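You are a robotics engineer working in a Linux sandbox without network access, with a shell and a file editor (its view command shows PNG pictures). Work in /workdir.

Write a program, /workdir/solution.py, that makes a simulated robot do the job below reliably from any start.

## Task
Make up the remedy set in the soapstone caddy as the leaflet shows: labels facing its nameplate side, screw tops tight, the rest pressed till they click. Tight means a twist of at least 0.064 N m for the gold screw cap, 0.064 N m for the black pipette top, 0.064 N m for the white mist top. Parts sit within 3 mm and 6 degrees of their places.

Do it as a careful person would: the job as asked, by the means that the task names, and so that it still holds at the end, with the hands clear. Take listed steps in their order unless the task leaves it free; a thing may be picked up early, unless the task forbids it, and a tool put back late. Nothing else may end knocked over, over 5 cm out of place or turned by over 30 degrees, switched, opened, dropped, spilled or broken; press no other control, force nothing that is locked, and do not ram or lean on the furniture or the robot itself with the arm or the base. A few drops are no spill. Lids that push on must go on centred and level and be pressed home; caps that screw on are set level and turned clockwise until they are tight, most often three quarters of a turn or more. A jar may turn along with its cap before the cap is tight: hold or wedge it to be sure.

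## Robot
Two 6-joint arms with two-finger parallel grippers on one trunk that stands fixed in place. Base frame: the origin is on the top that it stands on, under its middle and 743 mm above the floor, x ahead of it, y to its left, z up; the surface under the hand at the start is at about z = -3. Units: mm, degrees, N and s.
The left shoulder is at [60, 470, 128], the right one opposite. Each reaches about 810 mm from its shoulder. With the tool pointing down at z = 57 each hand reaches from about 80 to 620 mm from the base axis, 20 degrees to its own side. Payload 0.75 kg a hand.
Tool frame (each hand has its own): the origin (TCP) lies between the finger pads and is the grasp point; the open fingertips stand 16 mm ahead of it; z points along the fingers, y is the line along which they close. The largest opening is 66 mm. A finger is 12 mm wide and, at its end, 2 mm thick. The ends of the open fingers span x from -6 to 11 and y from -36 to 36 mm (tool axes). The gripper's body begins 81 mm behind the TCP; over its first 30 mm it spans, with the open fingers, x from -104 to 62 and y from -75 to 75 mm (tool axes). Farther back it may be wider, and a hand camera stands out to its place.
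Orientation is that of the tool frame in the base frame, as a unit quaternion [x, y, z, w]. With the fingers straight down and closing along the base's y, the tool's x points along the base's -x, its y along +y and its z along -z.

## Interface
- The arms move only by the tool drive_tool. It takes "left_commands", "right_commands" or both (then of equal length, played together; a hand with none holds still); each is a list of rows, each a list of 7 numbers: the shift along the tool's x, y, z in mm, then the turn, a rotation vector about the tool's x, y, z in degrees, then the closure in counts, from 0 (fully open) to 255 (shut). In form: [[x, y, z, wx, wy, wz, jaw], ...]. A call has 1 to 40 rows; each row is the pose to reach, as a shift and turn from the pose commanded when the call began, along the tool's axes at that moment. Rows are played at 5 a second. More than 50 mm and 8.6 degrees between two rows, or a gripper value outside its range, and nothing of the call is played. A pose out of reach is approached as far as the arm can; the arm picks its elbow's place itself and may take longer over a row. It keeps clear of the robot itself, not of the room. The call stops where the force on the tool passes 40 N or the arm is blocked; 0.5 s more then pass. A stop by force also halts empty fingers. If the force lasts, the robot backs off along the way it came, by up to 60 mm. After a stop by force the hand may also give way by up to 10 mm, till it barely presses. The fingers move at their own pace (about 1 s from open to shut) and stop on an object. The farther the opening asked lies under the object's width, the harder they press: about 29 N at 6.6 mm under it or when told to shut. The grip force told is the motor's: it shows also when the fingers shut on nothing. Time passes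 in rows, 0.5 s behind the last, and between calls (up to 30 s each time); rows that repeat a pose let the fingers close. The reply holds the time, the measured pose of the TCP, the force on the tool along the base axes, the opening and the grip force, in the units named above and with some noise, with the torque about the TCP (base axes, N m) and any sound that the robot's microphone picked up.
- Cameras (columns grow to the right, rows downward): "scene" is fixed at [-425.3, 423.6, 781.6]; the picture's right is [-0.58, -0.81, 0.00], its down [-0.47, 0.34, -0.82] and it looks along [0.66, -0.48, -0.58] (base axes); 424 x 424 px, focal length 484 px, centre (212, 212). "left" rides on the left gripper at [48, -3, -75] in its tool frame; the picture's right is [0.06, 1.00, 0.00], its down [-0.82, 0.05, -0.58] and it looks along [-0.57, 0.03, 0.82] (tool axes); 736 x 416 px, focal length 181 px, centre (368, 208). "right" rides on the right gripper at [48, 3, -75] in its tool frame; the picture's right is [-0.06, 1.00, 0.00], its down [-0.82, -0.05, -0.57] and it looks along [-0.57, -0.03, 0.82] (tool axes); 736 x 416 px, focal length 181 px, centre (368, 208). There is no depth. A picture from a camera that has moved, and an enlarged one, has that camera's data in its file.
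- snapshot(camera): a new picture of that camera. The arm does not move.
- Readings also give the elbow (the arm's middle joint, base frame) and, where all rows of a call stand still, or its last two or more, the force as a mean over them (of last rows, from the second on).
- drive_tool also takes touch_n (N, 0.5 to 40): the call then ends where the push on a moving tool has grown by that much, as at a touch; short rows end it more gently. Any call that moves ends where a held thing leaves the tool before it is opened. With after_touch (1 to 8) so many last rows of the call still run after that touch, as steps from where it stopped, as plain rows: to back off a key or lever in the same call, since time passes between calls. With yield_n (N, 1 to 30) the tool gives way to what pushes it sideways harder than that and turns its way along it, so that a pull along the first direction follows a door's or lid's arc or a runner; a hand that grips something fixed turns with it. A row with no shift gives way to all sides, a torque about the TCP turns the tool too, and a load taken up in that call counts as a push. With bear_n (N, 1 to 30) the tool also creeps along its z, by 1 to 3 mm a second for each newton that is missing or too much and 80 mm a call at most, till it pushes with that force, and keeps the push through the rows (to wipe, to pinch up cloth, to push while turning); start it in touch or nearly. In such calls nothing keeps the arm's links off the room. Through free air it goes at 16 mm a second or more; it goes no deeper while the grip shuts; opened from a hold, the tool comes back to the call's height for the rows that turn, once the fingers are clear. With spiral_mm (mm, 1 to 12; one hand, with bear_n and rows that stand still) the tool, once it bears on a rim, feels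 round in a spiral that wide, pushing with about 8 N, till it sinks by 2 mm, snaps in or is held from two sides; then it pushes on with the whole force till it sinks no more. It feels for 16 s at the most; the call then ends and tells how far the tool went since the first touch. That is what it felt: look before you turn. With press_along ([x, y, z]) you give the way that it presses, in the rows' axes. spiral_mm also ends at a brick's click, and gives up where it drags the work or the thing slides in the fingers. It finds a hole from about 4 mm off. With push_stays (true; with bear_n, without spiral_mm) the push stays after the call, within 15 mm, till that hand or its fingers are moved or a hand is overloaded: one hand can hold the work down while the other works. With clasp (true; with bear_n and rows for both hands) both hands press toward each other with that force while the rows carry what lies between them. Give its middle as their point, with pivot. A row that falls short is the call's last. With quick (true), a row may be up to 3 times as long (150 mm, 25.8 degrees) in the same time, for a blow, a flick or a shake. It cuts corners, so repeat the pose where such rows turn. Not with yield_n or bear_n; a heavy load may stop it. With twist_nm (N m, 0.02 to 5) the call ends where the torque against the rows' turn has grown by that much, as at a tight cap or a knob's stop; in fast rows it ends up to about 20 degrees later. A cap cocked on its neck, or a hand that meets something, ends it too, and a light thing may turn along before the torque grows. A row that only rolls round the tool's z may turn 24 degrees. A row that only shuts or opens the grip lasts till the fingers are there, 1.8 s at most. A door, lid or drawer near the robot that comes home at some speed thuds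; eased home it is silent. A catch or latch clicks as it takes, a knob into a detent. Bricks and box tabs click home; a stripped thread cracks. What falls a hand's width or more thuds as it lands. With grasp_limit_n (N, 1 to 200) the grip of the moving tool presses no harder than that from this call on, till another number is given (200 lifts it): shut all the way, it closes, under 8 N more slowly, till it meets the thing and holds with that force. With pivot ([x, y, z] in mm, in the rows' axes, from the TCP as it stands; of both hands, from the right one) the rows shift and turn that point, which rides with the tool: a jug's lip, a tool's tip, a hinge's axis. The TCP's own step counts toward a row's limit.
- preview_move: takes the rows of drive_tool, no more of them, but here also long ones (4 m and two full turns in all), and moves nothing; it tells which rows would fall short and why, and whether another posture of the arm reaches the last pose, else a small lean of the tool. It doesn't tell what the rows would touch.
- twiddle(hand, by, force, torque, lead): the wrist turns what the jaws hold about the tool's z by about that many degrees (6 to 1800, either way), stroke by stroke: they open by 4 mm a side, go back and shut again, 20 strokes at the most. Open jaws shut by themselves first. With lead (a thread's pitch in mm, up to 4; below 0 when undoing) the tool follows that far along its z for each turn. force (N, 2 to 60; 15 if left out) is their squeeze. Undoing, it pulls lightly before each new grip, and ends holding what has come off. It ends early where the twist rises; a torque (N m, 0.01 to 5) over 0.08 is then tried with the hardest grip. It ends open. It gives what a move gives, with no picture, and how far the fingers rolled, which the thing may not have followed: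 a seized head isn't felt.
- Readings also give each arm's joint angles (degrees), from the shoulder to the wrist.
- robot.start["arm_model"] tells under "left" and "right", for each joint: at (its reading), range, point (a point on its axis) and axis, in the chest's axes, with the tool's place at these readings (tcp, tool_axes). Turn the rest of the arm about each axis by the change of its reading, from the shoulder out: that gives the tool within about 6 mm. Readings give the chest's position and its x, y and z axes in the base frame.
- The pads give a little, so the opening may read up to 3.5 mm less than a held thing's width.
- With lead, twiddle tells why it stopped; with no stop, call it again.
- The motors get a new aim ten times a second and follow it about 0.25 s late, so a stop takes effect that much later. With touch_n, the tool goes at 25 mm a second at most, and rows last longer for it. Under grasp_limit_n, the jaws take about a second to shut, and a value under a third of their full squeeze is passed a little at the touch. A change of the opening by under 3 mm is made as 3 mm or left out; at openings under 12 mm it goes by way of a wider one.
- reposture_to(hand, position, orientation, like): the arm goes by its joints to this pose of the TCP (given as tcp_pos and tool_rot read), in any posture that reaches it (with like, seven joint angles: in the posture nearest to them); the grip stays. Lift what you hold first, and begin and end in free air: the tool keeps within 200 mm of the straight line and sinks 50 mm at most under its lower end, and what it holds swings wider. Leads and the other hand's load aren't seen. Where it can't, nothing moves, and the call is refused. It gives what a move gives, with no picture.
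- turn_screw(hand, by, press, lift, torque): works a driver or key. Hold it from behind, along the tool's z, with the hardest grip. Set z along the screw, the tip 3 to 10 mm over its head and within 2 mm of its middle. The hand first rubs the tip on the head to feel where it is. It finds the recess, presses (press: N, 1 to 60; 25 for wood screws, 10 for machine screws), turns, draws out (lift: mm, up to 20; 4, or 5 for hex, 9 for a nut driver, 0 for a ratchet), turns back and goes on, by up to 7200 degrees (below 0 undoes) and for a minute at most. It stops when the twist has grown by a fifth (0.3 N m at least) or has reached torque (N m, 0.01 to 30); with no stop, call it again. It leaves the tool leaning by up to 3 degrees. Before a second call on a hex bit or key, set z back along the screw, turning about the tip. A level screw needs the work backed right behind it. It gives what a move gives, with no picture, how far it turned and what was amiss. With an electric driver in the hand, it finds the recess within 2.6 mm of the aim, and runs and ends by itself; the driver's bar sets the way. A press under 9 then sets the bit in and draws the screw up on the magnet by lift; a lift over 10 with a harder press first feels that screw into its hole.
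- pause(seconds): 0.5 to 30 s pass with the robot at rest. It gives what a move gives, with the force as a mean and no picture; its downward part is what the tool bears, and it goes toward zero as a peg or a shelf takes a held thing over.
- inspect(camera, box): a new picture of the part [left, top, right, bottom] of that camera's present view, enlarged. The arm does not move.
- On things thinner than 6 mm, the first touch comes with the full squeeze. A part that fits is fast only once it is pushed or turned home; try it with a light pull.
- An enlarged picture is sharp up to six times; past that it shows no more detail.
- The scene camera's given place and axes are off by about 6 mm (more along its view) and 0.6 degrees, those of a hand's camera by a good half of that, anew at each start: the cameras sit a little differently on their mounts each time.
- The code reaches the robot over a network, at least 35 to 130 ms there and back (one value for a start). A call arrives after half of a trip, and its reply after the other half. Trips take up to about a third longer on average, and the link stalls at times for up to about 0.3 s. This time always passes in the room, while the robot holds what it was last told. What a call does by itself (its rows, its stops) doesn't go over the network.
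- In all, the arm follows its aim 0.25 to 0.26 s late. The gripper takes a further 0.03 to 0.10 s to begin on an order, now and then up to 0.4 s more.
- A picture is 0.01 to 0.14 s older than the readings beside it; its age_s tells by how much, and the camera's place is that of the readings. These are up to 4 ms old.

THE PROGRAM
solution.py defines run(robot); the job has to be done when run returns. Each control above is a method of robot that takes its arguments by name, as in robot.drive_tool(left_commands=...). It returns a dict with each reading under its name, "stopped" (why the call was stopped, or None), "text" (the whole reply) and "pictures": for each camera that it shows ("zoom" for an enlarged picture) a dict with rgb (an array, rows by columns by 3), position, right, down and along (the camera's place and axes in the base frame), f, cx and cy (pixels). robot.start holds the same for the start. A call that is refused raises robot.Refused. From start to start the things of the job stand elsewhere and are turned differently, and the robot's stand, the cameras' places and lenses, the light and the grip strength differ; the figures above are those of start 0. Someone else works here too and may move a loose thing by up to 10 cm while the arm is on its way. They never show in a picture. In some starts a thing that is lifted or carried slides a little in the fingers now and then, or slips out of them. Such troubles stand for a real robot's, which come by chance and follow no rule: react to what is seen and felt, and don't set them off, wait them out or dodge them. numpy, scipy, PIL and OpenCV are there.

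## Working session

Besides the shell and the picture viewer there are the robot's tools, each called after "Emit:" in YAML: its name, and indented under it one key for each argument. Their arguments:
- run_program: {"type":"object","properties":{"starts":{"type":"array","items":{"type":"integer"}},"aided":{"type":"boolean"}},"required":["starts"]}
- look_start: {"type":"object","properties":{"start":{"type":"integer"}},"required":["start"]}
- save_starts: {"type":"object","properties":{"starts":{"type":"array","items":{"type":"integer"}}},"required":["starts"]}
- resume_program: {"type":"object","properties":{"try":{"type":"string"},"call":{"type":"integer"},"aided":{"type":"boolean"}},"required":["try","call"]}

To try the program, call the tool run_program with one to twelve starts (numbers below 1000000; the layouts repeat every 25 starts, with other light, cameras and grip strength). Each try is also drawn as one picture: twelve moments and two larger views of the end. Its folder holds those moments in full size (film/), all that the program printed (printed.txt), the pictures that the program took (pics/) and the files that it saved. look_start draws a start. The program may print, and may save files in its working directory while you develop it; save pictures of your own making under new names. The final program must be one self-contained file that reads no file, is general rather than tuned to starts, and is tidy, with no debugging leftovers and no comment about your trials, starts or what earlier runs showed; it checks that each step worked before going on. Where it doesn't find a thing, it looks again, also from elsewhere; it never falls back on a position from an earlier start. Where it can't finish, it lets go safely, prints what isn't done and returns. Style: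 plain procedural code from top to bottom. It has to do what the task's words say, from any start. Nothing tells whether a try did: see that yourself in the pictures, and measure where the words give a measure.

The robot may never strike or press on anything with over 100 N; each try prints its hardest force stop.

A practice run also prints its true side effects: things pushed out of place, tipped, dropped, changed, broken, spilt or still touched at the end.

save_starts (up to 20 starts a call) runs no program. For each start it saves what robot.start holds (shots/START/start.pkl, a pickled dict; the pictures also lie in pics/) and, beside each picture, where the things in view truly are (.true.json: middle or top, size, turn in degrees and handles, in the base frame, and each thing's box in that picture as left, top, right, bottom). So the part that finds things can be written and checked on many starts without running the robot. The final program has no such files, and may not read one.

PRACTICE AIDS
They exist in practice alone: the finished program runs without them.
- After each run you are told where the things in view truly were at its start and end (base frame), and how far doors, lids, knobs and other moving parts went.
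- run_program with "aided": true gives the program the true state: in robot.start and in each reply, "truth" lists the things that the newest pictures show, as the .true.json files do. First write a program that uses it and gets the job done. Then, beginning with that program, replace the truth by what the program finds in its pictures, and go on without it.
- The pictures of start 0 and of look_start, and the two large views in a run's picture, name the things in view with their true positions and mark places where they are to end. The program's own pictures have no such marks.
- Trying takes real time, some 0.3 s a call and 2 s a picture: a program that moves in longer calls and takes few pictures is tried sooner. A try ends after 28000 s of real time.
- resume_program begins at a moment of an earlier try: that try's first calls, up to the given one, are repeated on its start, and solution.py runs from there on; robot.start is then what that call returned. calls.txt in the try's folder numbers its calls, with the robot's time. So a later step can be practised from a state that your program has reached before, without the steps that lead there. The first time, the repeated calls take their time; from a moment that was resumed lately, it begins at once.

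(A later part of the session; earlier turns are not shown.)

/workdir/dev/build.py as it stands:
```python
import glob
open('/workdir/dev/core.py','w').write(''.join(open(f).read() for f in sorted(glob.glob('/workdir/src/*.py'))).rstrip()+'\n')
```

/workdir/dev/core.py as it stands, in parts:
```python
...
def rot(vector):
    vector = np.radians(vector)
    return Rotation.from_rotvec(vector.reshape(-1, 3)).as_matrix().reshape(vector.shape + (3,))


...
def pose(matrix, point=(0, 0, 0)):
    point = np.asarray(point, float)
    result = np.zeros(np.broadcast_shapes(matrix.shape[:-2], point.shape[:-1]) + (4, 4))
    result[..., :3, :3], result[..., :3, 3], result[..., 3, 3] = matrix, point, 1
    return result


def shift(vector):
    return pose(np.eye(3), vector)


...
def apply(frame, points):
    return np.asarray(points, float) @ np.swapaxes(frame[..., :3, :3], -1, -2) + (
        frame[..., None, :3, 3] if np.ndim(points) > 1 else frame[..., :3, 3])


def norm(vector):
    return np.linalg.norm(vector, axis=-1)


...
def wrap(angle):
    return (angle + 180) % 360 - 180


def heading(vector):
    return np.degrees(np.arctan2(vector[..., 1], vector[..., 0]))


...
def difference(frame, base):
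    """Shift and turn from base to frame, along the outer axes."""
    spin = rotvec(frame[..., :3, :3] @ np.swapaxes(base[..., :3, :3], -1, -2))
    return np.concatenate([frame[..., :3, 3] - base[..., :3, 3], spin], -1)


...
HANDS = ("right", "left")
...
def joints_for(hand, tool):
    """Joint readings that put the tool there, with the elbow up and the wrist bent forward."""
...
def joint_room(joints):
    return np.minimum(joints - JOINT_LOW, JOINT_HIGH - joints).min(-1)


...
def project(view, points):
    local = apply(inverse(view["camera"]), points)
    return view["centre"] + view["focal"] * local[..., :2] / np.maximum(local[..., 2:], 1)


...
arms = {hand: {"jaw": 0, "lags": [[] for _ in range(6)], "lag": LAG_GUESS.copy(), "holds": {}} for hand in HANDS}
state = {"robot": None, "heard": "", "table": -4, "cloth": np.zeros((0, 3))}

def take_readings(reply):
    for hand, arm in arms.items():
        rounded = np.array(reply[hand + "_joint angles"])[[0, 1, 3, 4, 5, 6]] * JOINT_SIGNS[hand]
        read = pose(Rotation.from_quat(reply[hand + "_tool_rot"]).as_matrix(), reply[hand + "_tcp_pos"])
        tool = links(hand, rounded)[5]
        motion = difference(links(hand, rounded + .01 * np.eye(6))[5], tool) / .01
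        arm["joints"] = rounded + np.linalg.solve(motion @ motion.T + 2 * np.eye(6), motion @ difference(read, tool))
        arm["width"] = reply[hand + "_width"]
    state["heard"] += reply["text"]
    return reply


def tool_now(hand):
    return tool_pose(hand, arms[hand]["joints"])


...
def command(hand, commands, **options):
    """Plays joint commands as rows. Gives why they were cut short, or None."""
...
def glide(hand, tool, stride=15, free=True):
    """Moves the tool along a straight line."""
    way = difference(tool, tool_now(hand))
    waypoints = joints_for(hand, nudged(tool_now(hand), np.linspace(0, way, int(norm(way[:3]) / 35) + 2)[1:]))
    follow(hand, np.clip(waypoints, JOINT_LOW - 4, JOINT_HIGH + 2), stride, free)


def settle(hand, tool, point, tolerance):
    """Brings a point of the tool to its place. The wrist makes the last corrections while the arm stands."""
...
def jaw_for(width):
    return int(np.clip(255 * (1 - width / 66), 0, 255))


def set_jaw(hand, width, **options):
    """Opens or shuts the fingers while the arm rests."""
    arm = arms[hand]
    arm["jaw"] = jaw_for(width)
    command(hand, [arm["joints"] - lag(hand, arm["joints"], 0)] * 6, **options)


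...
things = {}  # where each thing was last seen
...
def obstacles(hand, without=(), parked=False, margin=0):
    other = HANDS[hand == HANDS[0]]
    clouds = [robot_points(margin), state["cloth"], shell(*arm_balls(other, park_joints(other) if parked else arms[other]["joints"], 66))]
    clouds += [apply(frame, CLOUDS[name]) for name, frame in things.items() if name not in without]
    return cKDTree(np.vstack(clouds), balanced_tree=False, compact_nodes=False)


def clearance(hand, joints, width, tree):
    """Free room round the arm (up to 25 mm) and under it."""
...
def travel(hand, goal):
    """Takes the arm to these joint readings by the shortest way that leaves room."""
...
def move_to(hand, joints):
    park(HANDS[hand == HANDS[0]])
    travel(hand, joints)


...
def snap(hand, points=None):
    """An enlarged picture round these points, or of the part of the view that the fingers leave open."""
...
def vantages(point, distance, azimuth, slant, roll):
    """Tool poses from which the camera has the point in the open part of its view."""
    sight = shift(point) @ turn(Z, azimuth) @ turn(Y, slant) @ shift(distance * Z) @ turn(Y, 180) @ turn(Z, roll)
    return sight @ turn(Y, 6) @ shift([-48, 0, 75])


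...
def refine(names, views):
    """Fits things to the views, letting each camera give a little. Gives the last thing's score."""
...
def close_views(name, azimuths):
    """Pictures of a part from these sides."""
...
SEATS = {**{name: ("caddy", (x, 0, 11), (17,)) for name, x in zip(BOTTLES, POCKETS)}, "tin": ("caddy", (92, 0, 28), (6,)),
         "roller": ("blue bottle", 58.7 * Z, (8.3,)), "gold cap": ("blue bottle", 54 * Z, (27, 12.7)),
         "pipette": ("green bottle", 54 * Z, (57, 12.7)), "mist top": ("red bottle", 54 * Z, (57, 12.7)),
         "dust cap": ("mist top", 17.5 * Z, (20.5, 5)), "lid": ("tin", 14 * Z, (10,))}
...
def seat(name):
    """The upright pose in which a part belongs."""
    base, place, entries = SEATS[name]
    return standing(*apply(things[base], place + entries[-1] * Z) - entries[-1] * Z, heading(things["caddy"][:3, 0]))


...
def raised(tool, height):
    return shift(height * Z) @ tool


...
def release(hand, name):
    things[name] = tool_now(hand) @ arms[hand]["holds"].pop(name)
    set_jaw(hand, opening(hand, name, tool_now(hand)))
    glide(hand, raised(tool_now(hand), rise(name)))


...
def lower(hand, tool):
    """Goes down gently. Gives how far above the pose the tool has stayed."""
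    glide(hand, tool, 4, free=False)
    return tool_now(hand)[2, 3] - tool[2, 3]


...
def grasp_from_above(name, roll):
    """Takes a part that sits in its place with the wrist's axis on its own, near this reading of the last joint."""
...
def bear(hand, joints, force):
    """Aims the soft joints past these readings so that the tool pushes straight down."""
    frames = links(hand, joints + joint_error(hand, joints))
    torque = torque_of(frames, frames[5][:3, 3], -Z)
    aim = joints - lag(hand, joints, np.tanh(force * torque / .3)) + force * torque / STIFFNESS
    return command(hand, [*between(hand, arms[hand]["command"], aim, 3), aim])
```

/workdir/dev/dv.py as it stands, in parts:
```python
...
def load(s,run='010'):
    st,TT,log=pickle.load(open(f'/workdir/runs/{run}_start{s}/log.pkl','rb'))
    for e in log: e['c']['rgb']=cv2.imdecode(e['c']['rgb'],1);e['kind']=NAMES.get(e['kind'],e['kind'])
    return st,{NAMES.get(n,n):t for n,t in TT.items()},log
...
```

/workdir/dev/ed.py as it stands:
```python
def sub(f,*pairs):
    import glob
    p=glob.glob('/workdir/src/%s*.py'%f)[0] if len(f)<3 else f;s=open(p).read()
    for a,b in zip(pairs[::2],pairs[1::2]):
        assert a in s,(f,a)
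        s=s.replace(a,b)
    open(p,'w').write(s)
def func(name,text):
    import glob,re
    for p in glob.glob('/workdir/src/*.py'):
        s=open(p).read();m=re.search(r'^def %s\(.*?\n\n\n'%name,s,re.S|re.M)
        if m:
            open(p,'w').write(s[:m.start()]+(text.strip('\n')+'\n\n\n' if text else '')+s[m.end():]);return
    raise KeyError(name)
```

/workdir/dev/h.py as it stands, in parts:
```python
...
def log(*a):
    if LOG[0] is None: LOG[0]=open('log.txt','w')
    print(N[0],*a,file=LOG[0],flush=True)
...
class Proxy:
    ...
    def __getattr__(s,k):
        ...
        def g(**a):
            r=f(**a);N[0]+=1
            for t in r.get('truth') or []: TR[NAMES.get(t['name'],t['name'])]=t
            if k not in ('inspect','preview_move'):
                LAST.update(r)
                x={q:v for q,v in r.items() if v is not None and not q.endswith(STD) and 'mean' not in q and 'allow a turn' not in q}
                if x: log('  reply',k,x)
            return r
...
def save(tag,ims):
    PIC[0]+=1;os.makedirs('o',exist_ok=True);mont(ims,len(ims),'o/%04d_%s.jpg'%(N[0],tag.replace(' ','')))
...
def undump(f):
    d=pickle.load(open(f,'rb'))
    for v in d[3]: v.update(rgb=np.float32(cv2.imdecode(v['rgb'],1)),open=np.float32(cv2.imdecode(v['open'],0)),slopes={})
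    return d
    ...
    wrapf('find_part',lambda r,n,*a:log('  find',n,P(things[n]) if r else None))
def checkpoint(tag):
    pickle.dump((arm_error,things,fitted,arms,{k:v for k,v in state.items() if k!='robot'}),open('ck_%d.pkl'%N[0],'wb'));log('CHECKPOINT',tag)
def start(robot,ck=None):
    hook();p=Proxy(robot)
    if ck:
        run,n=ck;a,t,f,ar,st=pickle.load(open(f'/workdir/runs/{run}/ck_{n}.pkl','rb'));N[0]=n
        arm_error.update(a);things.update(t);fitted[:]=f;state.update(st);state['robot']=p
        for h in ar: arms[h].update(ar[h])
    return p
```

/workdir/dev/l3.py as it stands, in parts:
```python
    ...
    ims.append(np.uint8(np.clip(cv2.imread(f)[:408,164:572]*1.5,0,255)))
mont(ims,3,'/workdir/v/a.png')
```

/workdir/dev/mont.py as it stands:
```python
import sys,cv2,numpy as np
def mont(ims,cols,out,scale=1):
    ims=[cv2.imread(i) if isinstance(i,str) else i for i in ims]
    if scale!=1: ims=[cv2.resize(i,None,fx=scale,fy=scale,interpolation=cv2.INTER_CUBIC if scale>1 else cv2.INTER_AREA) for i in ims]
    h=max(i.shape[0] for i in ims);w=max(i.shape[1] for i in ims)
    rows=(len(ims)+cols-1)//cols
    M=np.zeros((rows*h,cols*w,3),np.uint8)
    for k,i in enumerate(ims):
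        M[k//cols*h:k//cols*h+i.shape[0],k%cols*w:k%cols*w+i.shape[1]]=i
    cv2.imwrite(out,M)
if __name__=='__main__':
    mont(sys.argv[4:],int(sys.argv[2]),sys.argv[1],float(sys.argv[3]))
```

```bash
cd /workdir/runs; cat 023*/log.txt | cut -c1-250
```

```text
446   fit grasp 0.50 [-0.3 -0.9  0.2  0.1 -0.   0. ]
449   settle [-0.01 -0.55 -0.82] [-0.2 -0.1  0.1]
450   jaw 0 13.7 27.7 [263.9  14.1  88.4] t179.9
451 4 None [ 0.  -0.4 -0.2 -0.1  0.   0. ] [2.8, -6.1, 10.4]
452 8 None [-0.1 -0.4 -0.3 -0.2  0.   0. ] [7.0, -13.4, 19.9]
453 12 None [-0.1 -0.4 -0.3 -0.2  0.   0. ] [0.1, -2.0, 17.5]
454 16 None [-0.2 -0.4 -0.3 -0.3 -0.1  0. ] [6.9, -14.4, 23.7]
455 20 None [-0.2 -0.4 -0.3 -0.3 -0.1  0. ] [5.9, -14.6, 26.8]
456 24 None [-0.3 -0.4 -0.4 -0.3  0.   0. ] [6.4, -18.8, 33.5]
457   reply drive_tool {'stopped': 'stopped in row 3 (left hand): the force on the tool passed its limit at 40 N (the readings are from after the stop); the commanded pose is now the measured one', 'stops so far': '1, the hardest at 40 N', 'stopped i
457 28 stopped in row 3 (left hand): the force on the tool passed its limit at 40 N (the readings are from after the stop); the commanded pose is now the measured one [-0.1 -0.2 -0.1 -0.3 -0.1  0. ] [2.6, -6.9, 5.9]
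458   reply drive_tool {'stopped': 'stopped in row 16 (left hand): the force on the tool passed its limit at 40 N (the readings are from after the stop); the commanded pose is now the measured one', 'stops so far': '2, the hardest at 40 N', 'stopped 
458 32 stopped in row 16 (left hand): the force on the tool passed its limit at 40 N (the readings are from after the stop); the commanded pose is now the measured one [-0.1 -0.1 -0.1 -0.4 -0.1  0. ] [2.9, -5.8, 4.6]
459   reply drive_tool {'stops so far': '2, the hardest at 40 N'}
459 0 None [ 0.4 -1.   4.  -0.5 -0.   0.1] [-1.9, 4.9, -7.1]
460   reply drive_tool {'stops so far': '2, the hardest at 40 N'}
460   jaw 29.2 29.7 0.2 [264.6  12.1  93.7] t179.4
461   reply drive_tool {'stops so far': '2, the hardest at 40 N'}
463   reply drive_tool {'stops so far': '2, the hardest at 40 N'}
466   reply drive_tool {'stops so far': '2, the hardest at 40 N'}
467   refine ['blue bottle', 'roller'] 0.60 [262.9  14.3  77.2] t1.6 true ([268.0, 15.0, 77.0], 37.0, 0)
467 RESULT roller [  0.   -0.    1.3   1.5  -0.7 -43.4]
468   reply drive_tool {'stops so far': '2, the hardest at 40 N'}
469   reply drive_tool {'stops so far': '2, the hardest at 40 N'}
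470   fit grasp 0.74 [-0.1 -0.2  0.7  0.2  0.1  0. ]
471   reply drive_tool {'stops so far': '2, the hardest at 40 N'}
472   reply drive_tool {'stops so far': '2, the hardest at 40 N'}
473   reply drive_tool {'stops so far': '2, the hardest at 40 N'}
474   reply drive_tool {'stops so far': '2, the hardest at 40 N'}
475   reply drive_tool {'stops so far': '2, the hardest at 40 N'}
476   reply drive_tool {'stops so far': '2, the hardest at 40 N'}
477   reply drive_tool {'stops so far': '2, the hardest at 40 N'}
478   reply drive_tool {'stops so far': '2, the hardest at 40 N'}
479   reply drive_tool {'stops so far': '2, the hardest at 40 N'}
480   reply drive_tool {'stops so far': '2, the hardest at 40 N'}
481   reply drive_tool {'stops so far': '2, the hardest at 40 N'}
482   reply drive_tool {'stops so far': '2, the hardest at 40 N'}
483   reply drive_tool {'stops so far': '2, the hardest at 40 N'}
484   reply drive_tool {'stops so far': '2, the hardest at 40 N'}
485   reply drive_tool {'stops so far': '2, the hardest at 40 N'}
485   settle [-3.95  1.11 -3.46] [0.1 0.9 0.4]
486   reply drive_tool {'stops so far': '2, the hardest at 40 N'}
486   jaw 0 55.3 27.1 [ 322.9 -164.9   53.6] t179.2
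487   reply drive_tool {'stops so far': '2, the hardest at 40 N'}
487 4 None [-0.4 -0.8 -1.4  0.2  0.1  0. ] [5.6, 1.7, 12.7]
488   reply drive_tool {'stops so far': '2, the hardest at 40 N'}
488 8 None [-0.6 -1.5 -3.3  0.1  0.2  0. ] [7.0, 3.8, 16.2]
489   reply drive_tool {'stops so far': '2, the hardest at 40 N'}
489 12 None [-1.4 -2.4 -5.5 -0.2  0.4  0. ] [10.6, 7.1, 15.9]
490   reply drive_tool {'stops so far': '2, the hardest at 40 N'}
490 16 None [-2.6 -4.2 -8.5 -0.5  0.6  0. ] [7.9, 5.0, 21.3]
491   reply drive_tool {'stops so far': '2, the hardest at 40 N'}
491 20 None [-2.6 -4.5 -8.7 -0.5  0.6  0.4] [12.2, 9.3, 23.0]
492   reply drive_tool {'stops so far': '2, the hardest at 40 N'}
492 24 None [-2.5 -4.7 -8.8 -0.6  0.4  1. ] [11.9, 8.8, 26.0]
493   reply drive_tool {'stops so far': '2, the hardest at 40 N'}
493 28 None [-2.5 -4.8 -8.9 -0.6  0.4  1.1] [11.9, 10.5, 30.6]
494   reply drive_tool {'stops so far': '2, the hardest at 40 N'}
494 32 None [-2.6 -4.7 -9.1 -0.8  0.2  1.2] [11.2, 10.1, 31.2]
495   reply drive_tool {'stops so far': '2, the hardest at 40 N'}
495 0 None [-3.2 -4.5 -7.5 -0.5  0.9  0.3] [3.1, -1.6, -0.3]
496   reply drive_tool {'stops so far': '2, the hardest at 40 N'}
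496   jaw 66 65.9 0.4 [ 316.4 -167.4   45.5] t178.1
497   reply drive_tool {'stops so far': '2, the hardest at 40 N'}
499   reply drive_tool {'stops so far': '2, the hardest at 40 N'}
502   reply drive_tool {'stops so far': '2, the hardest at 40 N'}
503   refine ['tin', 'lid'] 0.27 [ 321.8 -168.4   40.3] t9.5 true ([324.0, -162.0, 49.0], 34.0, 13)
503 RESULT lid [-4.  -6.9 -1.6 -8.3 -5.  42.3]
503 CHECKPOINT pressed
504   reply drive_tool {'stops so far': '2, the hardest at 40 N'}
505   fit grasp 0.45 [ 0.2  0.2 -0.1  0.1 -0.2  0. ]
506   reply drive_tool {'stops so far': '2, the hardest at 40 N'}
507   reply drive_tool {'stops so far': '2, the hardest at 40 N'}
508   reply drive_tool {'stops so far': '2, the hardest at 40 N'}
509   reply drive_tool {'stops so far': '2, the hardest at 40 N'}
510   reply drive_tool {'stops so far': '2, the hardest at 40 N'}
511   reply drive_tool {'stops so far': '2, the hardest at 40 N'}
512   reply drive_tool {'stops so far': '2, the hardest at 40 N'}
513   reply drive_tool {'stops so far': '2, the hardest at 40 N'}
514   reply drive_tool {'stops so far': '2, the hardest at 40 N'}
515   reply drive_tool {'stops so far': '2, the hardest at 40 N'}
516   reply drive_tool {'stops so far': '2, the hardest at 40 N'}
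517   reply drive_tool {'stops so far': '2, the hardest at 40 N'}
518   reply drive_tool {'stops so far': '2, the hardest at 40 N'}
519   reply drive_tool {'stops so far': '2, the hardest at 40 N'}
520   reply drive_tool {'stops so far': '2, the hardest at 40 N'}
520   settle [-3.97  1.29 -2.77] [0.1 0.5 0.4]
521   reply drive_tool {'stops so far': '2, the hardest at 40 N'}
521   jaw 0 27.0 28.2 [298.9 -99.1  78.5] t179.5
521 CHECKPOINT gripped
522   reply drive_tool {'stops so far': '2, the hardest at 40 N'}
523   reply drive_tool {'stops so far': '2, the hardest at 40 N'}
523 -118 None [-0.1 -0.6 -0.9] -0.94 [-0.21, -0.13, 0.12] 26.9
524   reply drive_tool {'stops so far': '2, the hardest at 40 N'}
524 -98 None [-1.   0.1 -1.1] -0.83 [-0.11, -0.09, 0.1] 26.9
525   reply drive_tool {'stops so far': '2, the hardest at 40 N'}
525 -78 None [-0.8  0.8 -1.1] -1.36 [0.24, -0.5, 0.16] 26.9
526   reply drive_tool {'stops so far': '2, the hardest at 40 N'}
526 -58 None [ 0.2  1.3 -1.4] -1.59 [-0.03, -0.22, 0.09] 27.0
527   reply drive_tool {'stops so far': '2, the hardest at 40 N'}
527 -38 None [ 0.9  0.8 -1.4] -1.32 [-0.01, -0.22, 0.07] 27.0
528   reply drive_tool {'stops so far': '2, the hardest at 40 N'}
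528 -18 None [ 1.5  0.1 -1.3] -1.19 [0.35, -0.54, 0.02] 27.0
529   reply drive_tool {'stops so far': '2, the hardest at 40 N'}
529 2 None [ 2.1 -0.7 -1.5] -1.03 [0.18, -0.18, 0.04] 27.0
530   reply drive_tool {'stops so far': '2, the hardest at 40 N'}
530 22 None [ 2.6 -1.2 -2.2] -0.91 [-0.02, -0.23, 0.09] 26.9
531   reply drive_tool {'stops so far': '2, the hardest at 40 N'}
531 42 None [ 3.1 -2.2 -2.6] -0.85 [0.47, -0.28, 0.0] 26.7
532   reply drive_tool {'stops so far': '2, the hardest at 40 N'}
532 62 None [ 3.3 -2.6 -3. ] -1.11 [0.09, -0.25, 0.13] 26.9
533   reply drive_tool {'stops so far': '2, the hardest at 40 N'}
533 82 None [ 2.7 -2.2 -2.9] -0.85 [0.34, -0.17, 0.13] 26.9
534   reply drive_tool {'stops so far': '2, the hardest at 40 N'}
534 102 None [ 2.4 -1.9 -2.9] -1.4 [0.38, -0.6, 0.08] 26.9
535   reply drive_tool {'stops so far': '2, the hardest at 40 N'}
535 122 None [ 2.7 -2.2 -3.2] -2.02 [0.05, -0.39, 0.29] 26.9
536   reply drive_tool {'stops so far': '2, the hardest at 40 N'}
536 142 None [ 2.7 -2.3 -3.6] -1.23 [0.09, -0.4, 0.15] 26.9
537   reply drive_tool {'stops so far': '2, the hardest at 40 N'}
537 162 None [ 2.5 -2.5 -3.9] -1.9 [-0.04, -0.16, 0.22] 26.9
538   reply drive_tool {'stops so far': '2, the hardest at 40 N'}
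538   jaw 43 42.8 0.1 [ 296.6 -100.2   73.7] t179.1
539   reply drive_tool {'stops so far': '2, the hardest at 40 N'}
541   reply drive_tool {'stops so far': '2, the hardest at 40 N'}
544   reply drive_tool {'stops so far': '2, the hardest at 40 N'}
545   refine ['red bottle', 'mist top'] 0.60 [303.3 -99.4  57. ] t0.1 true ([307.0, -98.0, 57.0], 153.0, 0)
545 RESULT mist top [  0.2  -0.1   1.3  -0.2   0.  -70.5]
546   reply drive_tool {'stops so far': '2, the hardest at 40 N'}
547   fit grasp 0.63 [ 0.4  0.2 -0.3  0.1 -0.1 -0. ]
548   reply drive_tool {'stops so far': '2, the hardest at 40 N'}
549   reply drive_tool {'stops so far': '2, the hardest at 40 N'}
550   reply drive_tool {'stops so far': '2, the hardest at 40 N'}
551   reply drive_tool {'stops so far': '2, the hardest at 40 N'}
552   reply drive_tool {'stops so far': '2, the hardest at 40 N'}
553   reply drive_tool {'stops so far': '2, the hardest at 40 N'}
554   reply drive_tool {'stops so far': '2, the hardest at 40 N'}
555   reply drive_tool {'stops so far': '2, the hardest at 40 N'}
556   reply drive_tool {'stops so far': '2, the hardest at 40 N'}
557   reply drive_tool {'stops so far': '2, the hardest at 40 N'}
558   reply drive_tool {'stops so far': '2, the hardest at 40 N'}
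559   reply drive_tool {'stops so far': '2, the hardest at 40 N'}
560   reply drive_tool {'stops so far': '2, the hardest at 40 N'}
561   reply drive_tool {'stops so far': '2, the hardest at 40 N'}
562   reply drive_tool {'stops so far': '2, the hardest at 40 N'}
562   settle [-4.28  0.5  -2.14] [0.2 0.7 0.3]
563   reply drive_tool {'stops so far': '2, the hardest at 40 N'}
563   jaw 0 24.6 27.1 [280.8 -42.5  79.3] t179.3
564   reply twiddle {'stops so far': '2, the hardest at 40 N', 'fingers rolled': 152.0, 'strokes': 6}
564 time_s: 1123.3
left_tcp_pos: [267.0, 446.3, 260.5]
left_tool_rot: [-0.017, 0.999, 0.012, 0.028]
left_contact_force: [7.1, -3.0, 6.2]
left_mean force: [8.03, -2.23, 5.54]
left_ft_torque: [0.13, 0.28, 0.05]
left_width: 29.7
left_grip_force: 0.1
left_joint angles: [8.3, -30.1, 0.0, 112.0, -1.8, 95.2, 10.0]
left_elbow: [-37.9, 484.2, 417.2]
right_tcp_pos: [285.6, -38.0, 56.6]
right_tool_rot: [0.848, 0.529, -0.009, -0.038]
right_contact_force: [2.3, 4.8, 5.1]
right_mean force: [1.28, 3.38, 4.03]
right_ft_torque: [-0.32, 0.14, -0.01]
right_width: 65.9
right_grip_force: 0.1
right_joint angles: [60.7, 29.8, 0.0, 80.3, 4.6, 68.6, 175.1]
right_elbow: [158.0, -294.9, 359.1]
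chest position: [-0.0, -0.0, 128.0]
chest axes: [[1.0, 0.0, 0.0], [0.0, 1.0, 0.0], [0.0, 0.0, 1.0]]
stops so far: 2, the hardest at 40 N
fingers rolled: 152.0
strokes: 6 [   3.8     1.64  -24.58   -4.33    2.81 -174.48]
```

```bash
cd /workdir/dev; sed -i "s/and 'allow a turn' not in q}/and 'allow a turn' not in q and 'stops so' not in q and 'stopped i' not in q}/" h.py; python3 - <<'E'
from h import *
import re,collections
st=pickle.load(open('/workdir/runs/023_start102/ck_521.pkl','rb'))[4]
print(collections.Counter(l.split(':')[0][:40] for l in st['heard'].replace('time_s','\ntime_s').split('\n')).most_common()[16:]);print(re.findall('.*click.*',st['heard']))
ims=[]
for f,n in (('0467','roller'),('0545','mist top')):
    d=undump(f'/workdir/runs/023_start102/d/{f}_refine.pkl')
    for v in d[3]:
        u=np.int32(project(v,apply(d[2][n],8*Z)));k=90 if n=='roller' else 110;ims.append(cv2.resize(np.uint8(v['rgb'][u[1]-k:u[1]+k,u[0]-k:u[0]+k,::-1]),(300,300),interpolation=cv2.INTER_CUBIC))
mont(ims,4,'/workdir/v/a.png')
E
```

```text
[('right_elbow', 371), ('chest position', 371), ('chest axes', 371), ('left_mean force', 348), ('right_mean force', 348), ('right joints allow a turn about the tool', 216), ("left joints allow a turn about the tool'", 152), ('stops so far', 55), ('', 1), ('stopped in row 3 (left hand)', 1), ('stopped in row 16 (left hand)', 1)]
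[]
```

View /workdir/v/a.png

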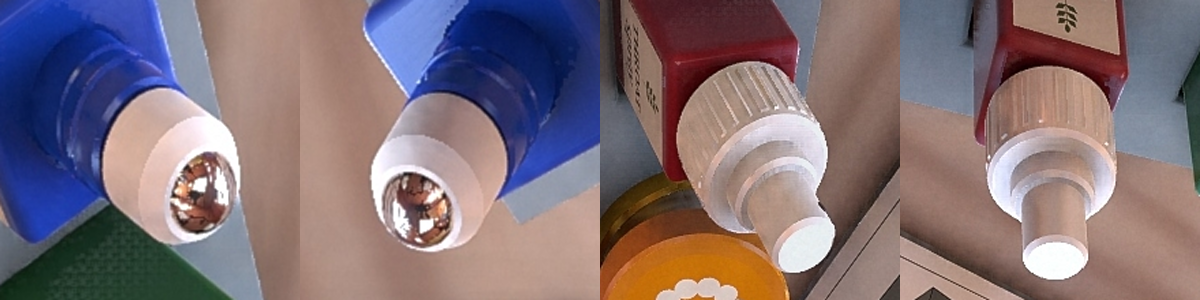

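```bash
cd /workdir/dev; python3 - <<'E'
from ed import *
sub('e','''        arm["width"] = reply[hand + "_width"]
''','''        arm["width"] = reply[hand + "_width"]
        if reply.get("stopped"):
            arm["command"], arm["astray"] = arm["joints"], True
''','''state["heard"] += reply["text"]''','''state["clicks"] += "click" in reply["text"]''','"heard": ""','"clicks": 0')
sub('/workdir/dev/h.py','def checkpoint','''def watch(hand,point,dist=170):
    """put this hand's camera at a low side view of point"""
    az,sl,ro=np.mgrid[0:360:15,60:85:5,0:360:30].reshape(3,-1);q=joints_for(hand,vantages(point,dist,az,sl,ro));other=HANDS[hand==HANDS[0]]
    c=-sl+.3*abs(wrap(2*(az-heading(tool_now(other)[:3,0])))/2);q=q[np.argsort(c)];q=q[joint_room(q)>2]
    ok=np.minimum(*clearance(hand,q,66,obstacles(hand,margin=22)))>20;arms[hand]['jaw']=0;travel(hand,q[ok.argmax()])
def peek(hand,point,tag,r=22):
    v=snap(hand,point+r*np.r_[np.eye(3),-np.eye(3)]);save('peek_'+tag,[np.uint8(np.clip(v['rgb'][:,160:576,::-1]*1.3,0,255))]);return v
def checkpoint''')
E
python3 build.py; cat > ../solution.py <<'E'
import sys; sys.path.insert(0,'/workdir/dev')
import h
from h import *
def run(robot):
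    robot=start(robot,('022_start102',443));c=core;things['tin']=seat('tin')
    def ramp(hand,Fs=(6,12,18,24,0)):
        q=arms[hand]['joints'];T=tool_now(hand)
        for F in Fs:
            r=bear(hand,q,F);log(F,r,difference(tool_now(hand),T).round(1),LAST[hand+'_contact_force'],state['clicks'])
    n='lid';hand=c.grasp_from_above(n,0);ramp(hand);c.release(hand,n)
    c.refine([n],close_views(n,(130,230)));log('RESULT',n,difference(things[n],seat(n)).round(1))
    n='roller';p=apply(things[n],10*Z);hand=c.grasp_from_above(n,0);o=HANDS[hand==HANDS[0]];watch(o,p);peek(o,p,'a');ramp(hand,(6,12));peek(o,p,'b');ramp(hand,(0,));c.release(hand,n);peek(o,p,'c')
    c.set_jaw(hand,0);T=pose(tool_now(hand)[:3,:3],apply(things[n],23*Z))@shift([-3,0,-16]);glide(hand,raised(T,8));c.settle(hand,raised(T,1),16*Z,.4);peek(o,p,'d');ramp(hand);peek(o,p,'e');glide(hand,raised(T,40));peek(o,p,'f')
E
```

```text
(no output)
```

Emit:
resume_program:
  try: "022_start102"
  call: 443
  aided: true

```text
start 102: the program ran to its end; ended at 941 s after 47 calls; force stops 1, the hardest at 40 N; side effects: none; picture: runs/024_start102/film.png
truly, at the start (base frame, mm): soapstone caddy middle [299.0, -76.0, 12.0], turned -71.0 degrees; blue square bottle middle [350.0, 281.0, 36.0], turned -91.0 degrees; green square bottle middle [312.0, 127.0, 36.0], turned -105.0 degrees; red square bottle middle [269.0, 271.0, 36.0], turned 57.0 degrees; open balm tin middle [268.0, 213.0, 15.0], turned -91.0 degrees; roller ball insert middle [164.0, -346.0, 2.0], turned -104.0 degrees; gold screw cap middle [271.0, -262.0, 15.0], turned -161.0 degrees; black pipette top middle [244.0, -511.0, 11.0], turned -129.0 degrees; white mist top middle [313.0, -352.0, 54.0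], turned -94.0 degrees; red dust cap middle [497.0, -345.0, 8.0], turned 61.0 degrees; orange tin lid middle [64.0, -172.0, 1.0], turned -31.0 degrees; leaflet middle [529.0, -45.0, 127.0], turned -97.0 degrees; bottle board middle [308.0, 212.0, -1.0], turned -91.0 degrees; cap holder middle [271.0, -349.0, 26.0], turned -94.0 degrees; purple cloth middle [540.0, 321.0, 13.0], its own corners [[572.0, 358.0, -3.0], [604.0, 234.0, -5.0], [530.0, 346.0, 35.0], [505.0, 423.0, -5.0]], 27% lying open; yellow t-shirt middle [322.0, 475.0, 29.0], its own corners (two of the hem, then the upper outer ends) [[261.0, 476.0, -4.0], [319.0, 478.0, -4.0], [350.0, 380.0, -4.0], [283.0, 548.0, -4.0]], the middle of its top edge [404.0, 455.0, -4.0], 19% lying open
truly, at the end (base frame, mm): soapstone caddy middle [299.0, -76.0, 12.0], turned -71.0 degrees; blue square bottle middle [268.0, 15.0, 39.0], turned -71.0 degrees; green square bottle middle [288.0, -42.0, 39.0], turned -72.0 degrees; red square bottle middle [306.0, -99.0, 39.0], turned -71.0 degrees; open balm tin middle [329.0, -163.0, 35.0], turned 114.0 degrees; roller ball insert middle [268.0, 15.0, 76.0], turned 39.0 degrees; gold screw cap middle [270.0, -259.0, 15.0], turned 90.0 degrees; black pipette top middle [288.0, -42.0, 62.0], turned -175.0 degrees; white mist top middle [306.0, -99.0, 60.0], turned 94.0 degrees; orange tin lid middle [328.0, -163.0, 45.0], turned 43.0 degrees; leaflet middle [529.0, -45.0, 127.0], turned -97.0 degrees; bottle board middle [308.0, 212.0, -1.0], turned -91.0 degrees; cap holder middle [271.0, -349.0, 26.0], turned -94.0 degrees; purple cloth middle [540.0, 321.0, 13.0], its own corners [[572.0, 358.0, -3.0], [604.0, 234.0, -5.0], [530.0, 346.0, 35.0], [505.0, 423.0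, -5.0]], 27% lying open
```

```bash
cd /workdir/runs; cat 024*/log.txt | cut -c1-250; python3 ../dev/mont.py ../v/a.png 3 1 024*/o/*peek*
```

```text
445   fit grasp 0.73 [ 0.2 -0.1  0.7  0.2 -0.  -0. ]
447   settle [-0.25 -0.62 -1.07] [ 0.2 -0.  -0. ]
448   jaw 0 55.9 27.8 [ 324.5 -165.3   55.7] t179.7
449 6 None [-0.  -0.2 -0.3 -0.1 -0.1  0.1] [2.2, 2.5, 11.0] 0
450 12 None [-1.2 -1.4 -2.7 -0.2  0.2 -0. ] [2.5, 1.9, 13.6] 0
451 18 None [-2.5 -2.9 -6.9 -0.7  0.5 -0.1] [4.4, 6.5, 15.8] 0
452 24 None [ -3.4  -4.9 -11.   -1.3   0.8   0.5] [2.7, 4.5, 15.2] 0
453 0 None [-1.5 -2.7 -7.7 -0.9  0.8  0.1] [-1.7, -1.9, -0.7] 0
454   jaw 66 65.7 0.1 [ 322.6 -167.6   47.9] t178.8
461   refine ['lid'] 0.26 [ 325.1 -167.    41.8] t13.7 true ([328.0, -163.0, 45.0], 43.0, 0)
461 RESULT lid [  1.3  -2.2  -0.1   0.6 -14.   46.7]
464   fit grasp 0.49 [-0.3 -1.   0.2  0.1 -0.   0. ]
467   settle [ 0.41 -0.25  0.32] [-0.6 -0.3 -0.1]
468   jaw 0 13.7 27.9 [264.5  13.7  89.3] t179.4
471   reply drive_tool {'heard': 'snap'}
471 6 None [-0.6 -0.1 -1.3 -0.1  0.2  0.1] [-2.3, 4.2, 7.8] 0
472 12 None [-0.7 -0.3 -1.4 -0.1  0.2 -0. ] [1.5, -2.0, 16.3] 0
474 0 None [ 0.2  0.1  0.2  0.  -0.1  0. ] [4.3, -7.5, 2.2] 0
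475   jaw 29.2 29.7 0.1 [264.   13.5  88.2] t179.4
478   jaw 0 0.0 21.8 [264.5  13.5 133.8] t179.2
481   settle [-0.36 -0.17  0.31] [-0.1 -0.1 -0.1]
483 6 None [-0.2  0.1 -0.2 -0.   0.  -0. ] [-0.2, -3.9, 13.2] 0
484 12 None [-0.3  0.3 -0.2 -0.   0.1 -0. ] [2.5, -7.4, 19.8] 0
485 18 None [-0.4  0.4 -0.3 -0.   0.1 -0.1] [5.0, -11.5, 25.9] 0
486   reply drive_tool {'stopped': 'stopped in row 4 (left hand): the force on the tool passed its limit at 40 N (the readings are from after the stop); the commanded pose is now the measured one'}
486 24 stopped in row 4 (left hand): the force on the tool passed its limit at 40 N (the readings are from after the stop); the commanded pose is now the measured one [-1.3  0.3 -0.1 -0.1  0.1 -0. ] [0.9, -2.9, 1.4] 0
487 0 None [-0.5 -0.9  3.  -0.3 -0.1 -0.1] [-0.1, 2.8, -7.3] 0
```

View /workdir/v/a.png

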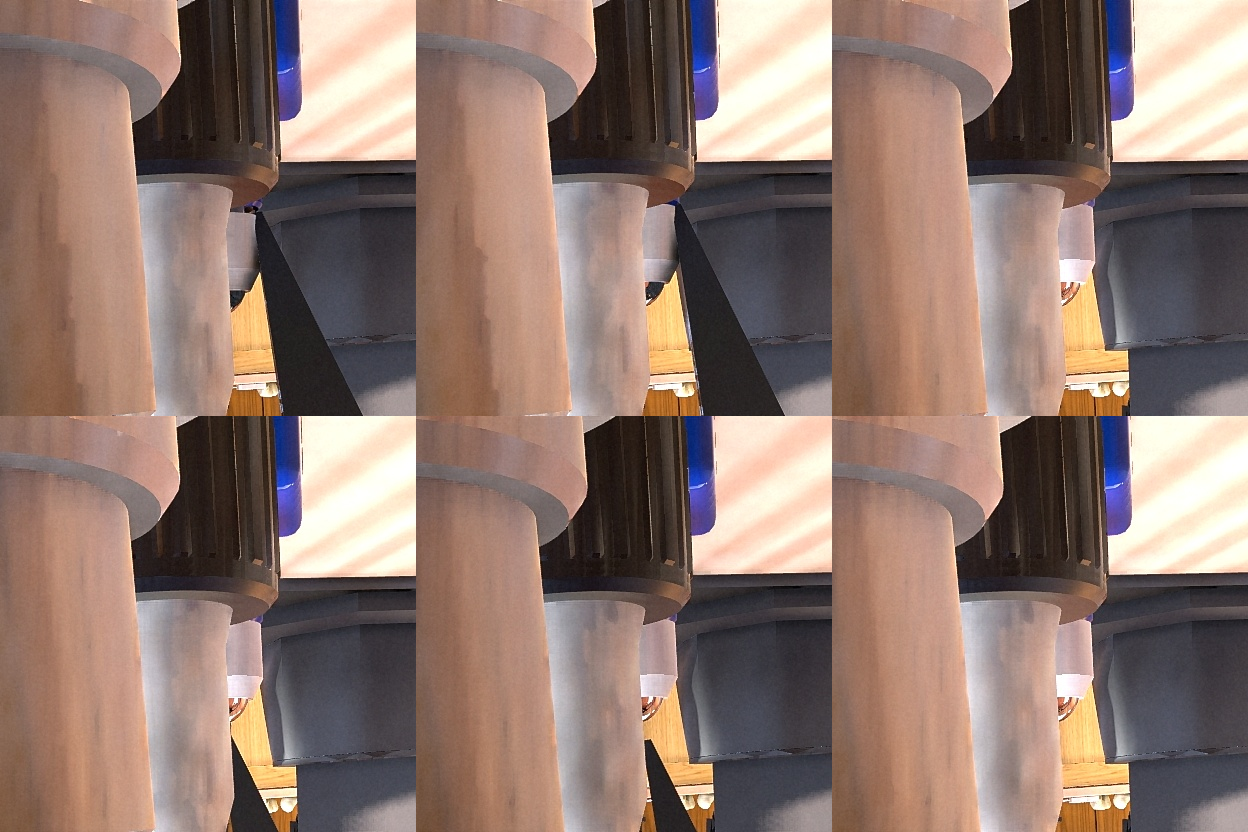

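```bash
cd /workdir/dev; python3 - <<'E'
from ed import *
sub('e','''state["clicks"] += "click" in reply["text"]''','''state["clicks"] += any(sound in str(reply.get("heard")) for sound in ("snap", "click"))''')
E
python3 build.py; cat > ../solution.py <<'E'
import sys; sys.path.insert(0,'/workdir/dev')
import h
from h import *
def run(robot):
    robot=start(robot,('022_start102',443));c=core;things['tin']=seat('tin')
    n='lid';hand='right';T=pose(tool_now(hand)[:3,:3]*0+rot(180*Y),apply(things[n],12*Z))@shift([-3,0,-16]);arms[hand]['jaw']=jaw_for(24)
    move_to(hand,joints_for(hand,raised(T,70)));glide(hand,raised(T,10));c.settle(hand,raised(T,2),16*Z,.5);c.lower(hand,raised(T,-2));q=arms[hand]['joints']
    for F in (3,6,9,12,15,18,21,24):
        r=bear(hand,q,F);log(F,r,difference(tool_now(hand),T).round(1),LAST[hand+'_contact_force'],state['clicks'])
        if state['clicks']: break
    glide(hand,raised(T,70));things[n]=seat(n)
    c.refine([n],close_views(n,(130,230)));log('RESULT',n,difference(things[n],seat(n)).round(1))
    for n in ('mist top','pipette'):
      b=SEATS[n][0]
      for stroke in range(2):
        hand=c.grasp_from_above(n,-165);q=arms[hand]['joints'];T=tool_now(hand)
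        bear(hand,q,3);a=arms[hand]['command'];R=[]
        while a[5]<150:
            a=a+[0,0,0,0,0,15];r=command(hand,[a-[0,0,0,0,0,7.5],a,a]);R.append([a[5],*difference(tool_now(hand),T)[:3],(arms[hand]['joints']-a)[5],LAST[hand+'_ft_torque'][2]])
        log('\n'+str(np.array(R).T.round(2)).replace('  ',' ').replace('  ',' '))
        c.release(hand,n);things[n]=raised(seat(n),1);c.refine([b,n],close_views(n,(130,230)));log('RESULT',n,difference(things[n],seat(n)).round(1))
E
```

```text
(no output)
```

Emit:
resume_program:
  try: "022_start102"
  call: 443
  aided: true

```text
start 102: the program crashed; ended at 980 s after 82 calls; force stops 0; side effects: remedy pump is still touched; picture: runs/025_start102/film.png
truly, at the start (base frame, mm): soapstone caddy middle [299.0, -76.0, 12.0], turned -71.0 degrees; blue square bottle middle [350.0, 281.0, 36.0], turned -91.0 degrees; green square bottle middle [312.0, 127.0, 36.0], turned -105.0 degrees; red square bottle middle [269.0, 271.0, 36.0], turned 57.0 degrees; open balm tin middle [268.0, 213.0, 15.0], turned -91.0 degrees; roller ball insert middle [164.0, -346.0, 2.0], turned -104.0 degrees; gold screw cap middle [271.0, -262.0, 15.0], turned -161.0 degrees; black pipette top middle [244.0, -511.0, 11.0], turned -129.0 degrees; white mist top middle [313.0, -352.0, 54.0], turned -94.0 degrees; red dust cap middle [497.0, -345.0, 8.0], turned 61.0 degrees; orange tin lid middle [64.0, -172.0, 1.0], turned -31.0 degrees; leaflet middle [529.0, -45.0, 127.0], turned -97.0 degrees; bottle board middle [308.0, 212.0, -1.0], turned -91.0 degrees; cap holder middle [271.0, -349.0, 26.0], turned -94.0 degrees; purple cloth middle [540.0, 321.0, 13.0], its own corners [[572.0, 358.0, -3.0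], [604.0, 234.0, -5.0], [530.0, 346.0, 35.0], [505.0, 423.0, -5.0]], 27% lying open; yellow t-shirt middle [322.0, 475.0, 29.0], its own corners (two of the hem, then the upper outer ends) [[261.0, 476.0, -4.0], [319.0, 478.0, -4.0], [350.0, 380.0, -4.0], [283.0, 548.0, -4.0]], the middle of its top edge [404.0, 455.0, -4.0], 19% lying open
truly, at the end (base frame, mm): soapstone caddy middle [298.0, -84.0, 12.0], turned -72.0 degrees; blue square bottle middle [267.0, 8.0, 39.0], turned -72.0 degrees; green square bottle middle [287.0, -49.0, 39.0], turned -72.0 degrees; red square bottle middle [305.0, -109.0, 41.0], turned -71.0 degrees; open balm tin middle [326.0, -171.0, 35.0], turned 114.0 degrees; roller ball insert middle [268.0, 8.0, 77.0], turned 39.0 degrees; gold screw cap middle [270.0, -259.0, 15.0], turned 90.0 degrees; black pipette top middle [287.0, -49.0, 62.0], turned -176.0 degrees; white mist top middle [304.0, -111.0, 57.0], turned -74.0 degrees; orange tin lid middle [326.0, -171.0, 44.0], turned 33.0 degrees; leaflet middle [529.0, -45.0, 127.0], turned -97.0 degrees; yellow t-shirt middle [322.0, 475.0, 29.0], its own corners (two of the hem, then the upper outer ends) [[261.0, 476.0, -4.0], [319.0, 478.0, -4.0], [350.0, 380.0, -4.0], [283.0, 548.0, -4.0]], the middle of its top edge [404.0, 455.0, -4.0], 19% lying open; cap holder middle [271.0, -349.0, 26.0], turned -94.0 degrees; bottle board middle [308.0, 212.0, -1.0], turned -91.0 degrees; purple cloth middle [540.0, 321.0, 13.0], its own corners [[572.0, 358.0, -3.0], [604.0, 234.0, -5.0], [530.0, 346.0, 35.0], [505.0, 423.0, -5.0]], 27% lying open
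Traceback (most recent call last):
  File "solution.py", line 19, in run
    a=a+[0,0,0,0,0,15];r=command(hand,[a-[0,0,0,0,0,7.5],a,a]);R.append([a[5],*difference(tool_now(hand),T)[:3],(arms[hand]['joints']-a)[5],LAST[hand+'_ft_torque'][2]])
                         ~~~~~~~^^^^^^^^^^^^^^^^^^^^^^^^^^^^^^
  File "/workdir/dev/core.py", line 500, in command
    reply = take_readings(state["robot"].drive_tool(**rows_for(hand, batch), **options))
                          ~~~~~~~~~~~~~~~~~~~~~~~~~^^^^^^^^^^^^^^^^^^^^^^^^^^^^^^^^^^^^
  File "/workdir/dev/h.py", line 14, in g
    r=f(**a);N[0]+=1
Refused: row 1 steps farther than a row can; nothing moved
```

```bash
cd /workdir/runs; cat 025*/log.txt | cut -c1-250
```

```text
450   settle [ 0.11 -0.11 -0.86] [0.2 0.1 0.2]
451   lower [ 0.   0.   2.   0.1 -0.3  0.3] [-0.5, -1.7, 11.3]
452 3 None [ 0.1  0.  -0.   0.1 -0.3  0.3] [1.1, 3.5, 12.2] 0
453 6 None [ 0.   0.1 -0.1  0.1 -0.3  0.3] [4.1, 3.4, 14.8] 0
454 9 None [-0.2  0.1 -0.2  0.2 -0.2  0.2] [1.7, 2.0, 15.4] 0
455   reply drive_tool {'heard': 'snap'}
455 12 None [-0.4 -0.3 -1.1  0.1 -0.2  0.2] [1.1, 2.5, 13.7] 1
462   refine ['lid'] 0.78 [ 324.6 -164.7   43.3] t0.1 true ([328.0, -164.0, 44.0], 33.0, 0)
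462 RESULT lid [-0.5 -0.5  1.3  0.1  0.  -0.1]
464   fit grasp 0.41 [ 0.5 -0.1 -0.1  0.1 -0.2 -0. ]
467   settle [ 0.32 -0.69 -0.74] [-0.3 -0.2  0.1]
468   jaw 0 27.4 27.8 [ 303.5 -101.3   80.6] t179.5
490 
[[-137.49 -122.49 -107.49 -92.49 -77.49 -62.49 -47.49 -32.49 -17.49 -2.49 12.51 27.51 42.51 57.51 72.51 87.51 102.51 117.51 132.51 147.51 162.51]
 [ -0.29 -0.39 -0.5 -0.62 -0.71 -0.91 -1.05 -1.44 -1.63 -1.66 -1.77 -1.99 -1.89 -2.09 -2.2 -2.1 -1.9 -1.58 -1.38 -1.34 -1.23]
 [ -0.01 -0.03 -0.04 -0.05 0.03 0.12 0.23 0.33 0.42 0.43 0.34 0.33 0.13 0.37 0.57 0.88 0.98 0.78 0.69 0.51 0.22]
 [ -0.2 -0.4 -0.43 -0.54 -0.73 -0.84 -0.97 -1.07 -1.16 -1.26 -1.46 -1.45 -1.75 -1.84 -1.85 -1.95 -2.04 -2.12 -2.43 -2.63 -2.9 ]
 [ -0.7 -0.58 -0.29 -0.3 -0.61 -0.39 -0.6 -0.19 -0.47 -0.51 -0.2 -0.61 -0.8  0.01 -0.11 -0.1 -0.61 -0.77 -0.67 -0.4 -0.79]
 [ 0.13 0.09 0.11 0.06 0.09 0.06 0.08 0.05 0.09 0.1  0.01 0.07 0.09 0.03 0.06 0.02 0.09 0.08 0.06 0.06 0.06]]
491   jaw 43 43.5 0.0 [ 302.5 -101.2   77.8] t179.7
498   refine ['red bottle', 'mist top'] 0.59 [ 303.3 -100.6   57. ] t0.2 true ([307.0, -100.0, 57.0], 139.0, 0)
498 RESULT mist top [ 0.  -0.1  0.6 -0.1  0.2 -5.9]
500   fit grasp 0.44 [ 0.  -0.3  0.   0.1 -0.1 -0. ]
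502   settle [ 0.3  -0.43  0.33] [0.1 0.1 0. ]
503   jaw 0 26.9 27.8 [ 303.3 -101.3   79.1] t179.8
524   reply drive_tool {'stopped': 'stopped in row 3 (right hand): the held thing left the tool; the commanded pose is now the measured one'}
```

```bash
cd /workdir/dev; cat > ../solution.py <<'E'
import sys; sys.path.insert(0,'/workdir/dev')
import h
from h import *
def run(robot):
    robot=start(robot,('022_start102',443));c=core;things['tin']=seat('tin')
    for n in ('mist top','pipette'):
      b=SEATS[n][0]
      for stroke in range(2):
        hand=c.grasp_from_above(n,-165);q=arms[hand]['joints'];T=tool_now(hand);R=[];checkpoint('grip')
        for k in range(1,31 if stroke==0 else 19):
            roll=q[5]+10*k
            if roll>170: break
            j=joints_for(hand,raised(T,tool_now(hand)[2,3]-T[2,3]));j[5]=roll;r=bear(hand,j,2)
            R.append([10*k,*difference(tool_now(hand),T)[:3].round(1),(arms[hand]['joints']-j)[5].round(1),100*LAST[hand+'_ft_torque'][2],arms[hand]['width']])
            if r or norm(R[-1][1:3])>3: break
        for row in np.array(R).T: log(' '.join('%g'%v for v in row))
        c.release(hand,n);things[n]=raised(seat(n),1);c.refine([b,n],close_views(n,(130,230)));log('RESULT',n,difference(things[n],seat(n)).round(1))
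E
```

```text
(no output)
```

Emit:
resume_program:
  try: "022_start102"
  call: 443
  aided: true

```text
start 102: the program ran to its end; ended at 1078 s after 154 calls; force stops 0; side effects: none; picture: runs/026_start102/film.png
truly, at the start (base frame, mm): soapstone caddy middle [299.0, -76.0, 12.0], turned -71.0 degrees; blue square bottle middle [350.0, 281.0, 36.0], turned -91.0 degrees; green square bottle middle [312.0, 127.0, 36.0], turned -105.0 degrees; red square bottle middle [269.0, 271.0, 36.0], turned 57.0 degrees; open balm tin middle [268.0, 213.0, 15.0], turned -91.0 degrees; roller ball insert middle [164.0, -346.0, 2.0], turned -104.0 degrees; gold screw cap middle [271.0, -262.0, 15.0], turned -161.0 degrees; black pipette top middle [244.0, -511.0, 11.0], turned -129.0 degrees; white mist top middle [313.0, -352.0, 54.0], turned -94.0 degrees; red dust cap middle [497.0, -345.0, 8.0], turned 61.0 degrees; orange tin lid middle [64.0, -172.0, 1.0], turned -31.0 degrees; leaflet middle [529.0, -45.0, 127.0], turned -97.0 degrees; bottle board middle [308.0, 212.0, -1.0], turned -91.0 degrees; cap holder middle [271.0, -349.0, 26.0], turned -94.0 degrees; purple cloth middle [540.0, 321.0, 13.0], its own corners [[572.0, 358.0, -3.0], [604.0, 234.0, -5.0], [530.0, 346.0, 35.0], [505.0, 423.0, -5.0]], 27% lying open; yellow t-shirt middle [322.0, 475.0, 29.0], its own corners (two of the hem, then the upper outer ends) [[261.0, 476.0, -4.0], [319.0, 478.0, -4.0], [350.0, 380.0, -4.0], [283.0, 548.0, -4.0]], the middle of its top edge [404.0, 455.0, -4.0], 19% lying open
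truly, at the end (base frame, mm): soapstone caddy middle [299.0, -76.0, 12.0], turned -71.0 degrees; blue square bottle middle [268.0, 15.0, 39.0], turned -71.0 degrees; green square bottle middle [288.0, -42.0, 39.0], turned -72.0 degrees; red square bottle middle [307.0, -99.0, 39.0], turned -73.0 degrees; open balm tin middle [328.0, -164.0, 35.0], turned 114.0 degrees; roller ball insert middle [268.0, 15.0, 77.0], turned 40.0 degrees; gold screw cap middle [270.0, -259.0, 15.0], turned 90.0 degrees; black pipette top middle [288.0, -42.0, 58.0], turned 66.0 degrees; white mist top middle [307.0, -99.0, 56.0], turned -25.0 degrees; red dust cap middle [497.0, -345.0, 8.0], turned 61.0 degrees; orange tin lid middle [328.0, -164.0, 45.0], turned 33.0 degrees; yellow t-shirt middle [322.0, 475.0, 29.0], its own corners (two of the hem, then the upper outer ends) [[261.0, 476.0, -4.0], [319.0, 478.0, -4.0], [350.0, 380.0, -4.0], [283.0, 548.0, -4.0]], the middle of its top edge [404.0, 455.0, -4.0], 19% lying open; leaflet middle [529.0, -45.0, 127.0], turned -97.0 degrees; cap holder middle [271.0, -349.0, 26.0], turned -94.0 degrees; bottle board middle [308.0, 212.0, -1.0], turned -91.0 degrees; purple cloth middle [540.0, 321.0, 13.0], its own corners [[572.0, 358.0, -3.0], [604.0, 234.0, -5.0], [530.0, 346.0, 35.0], [505.0, 423.0, -5.0]], 27% lying open
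```

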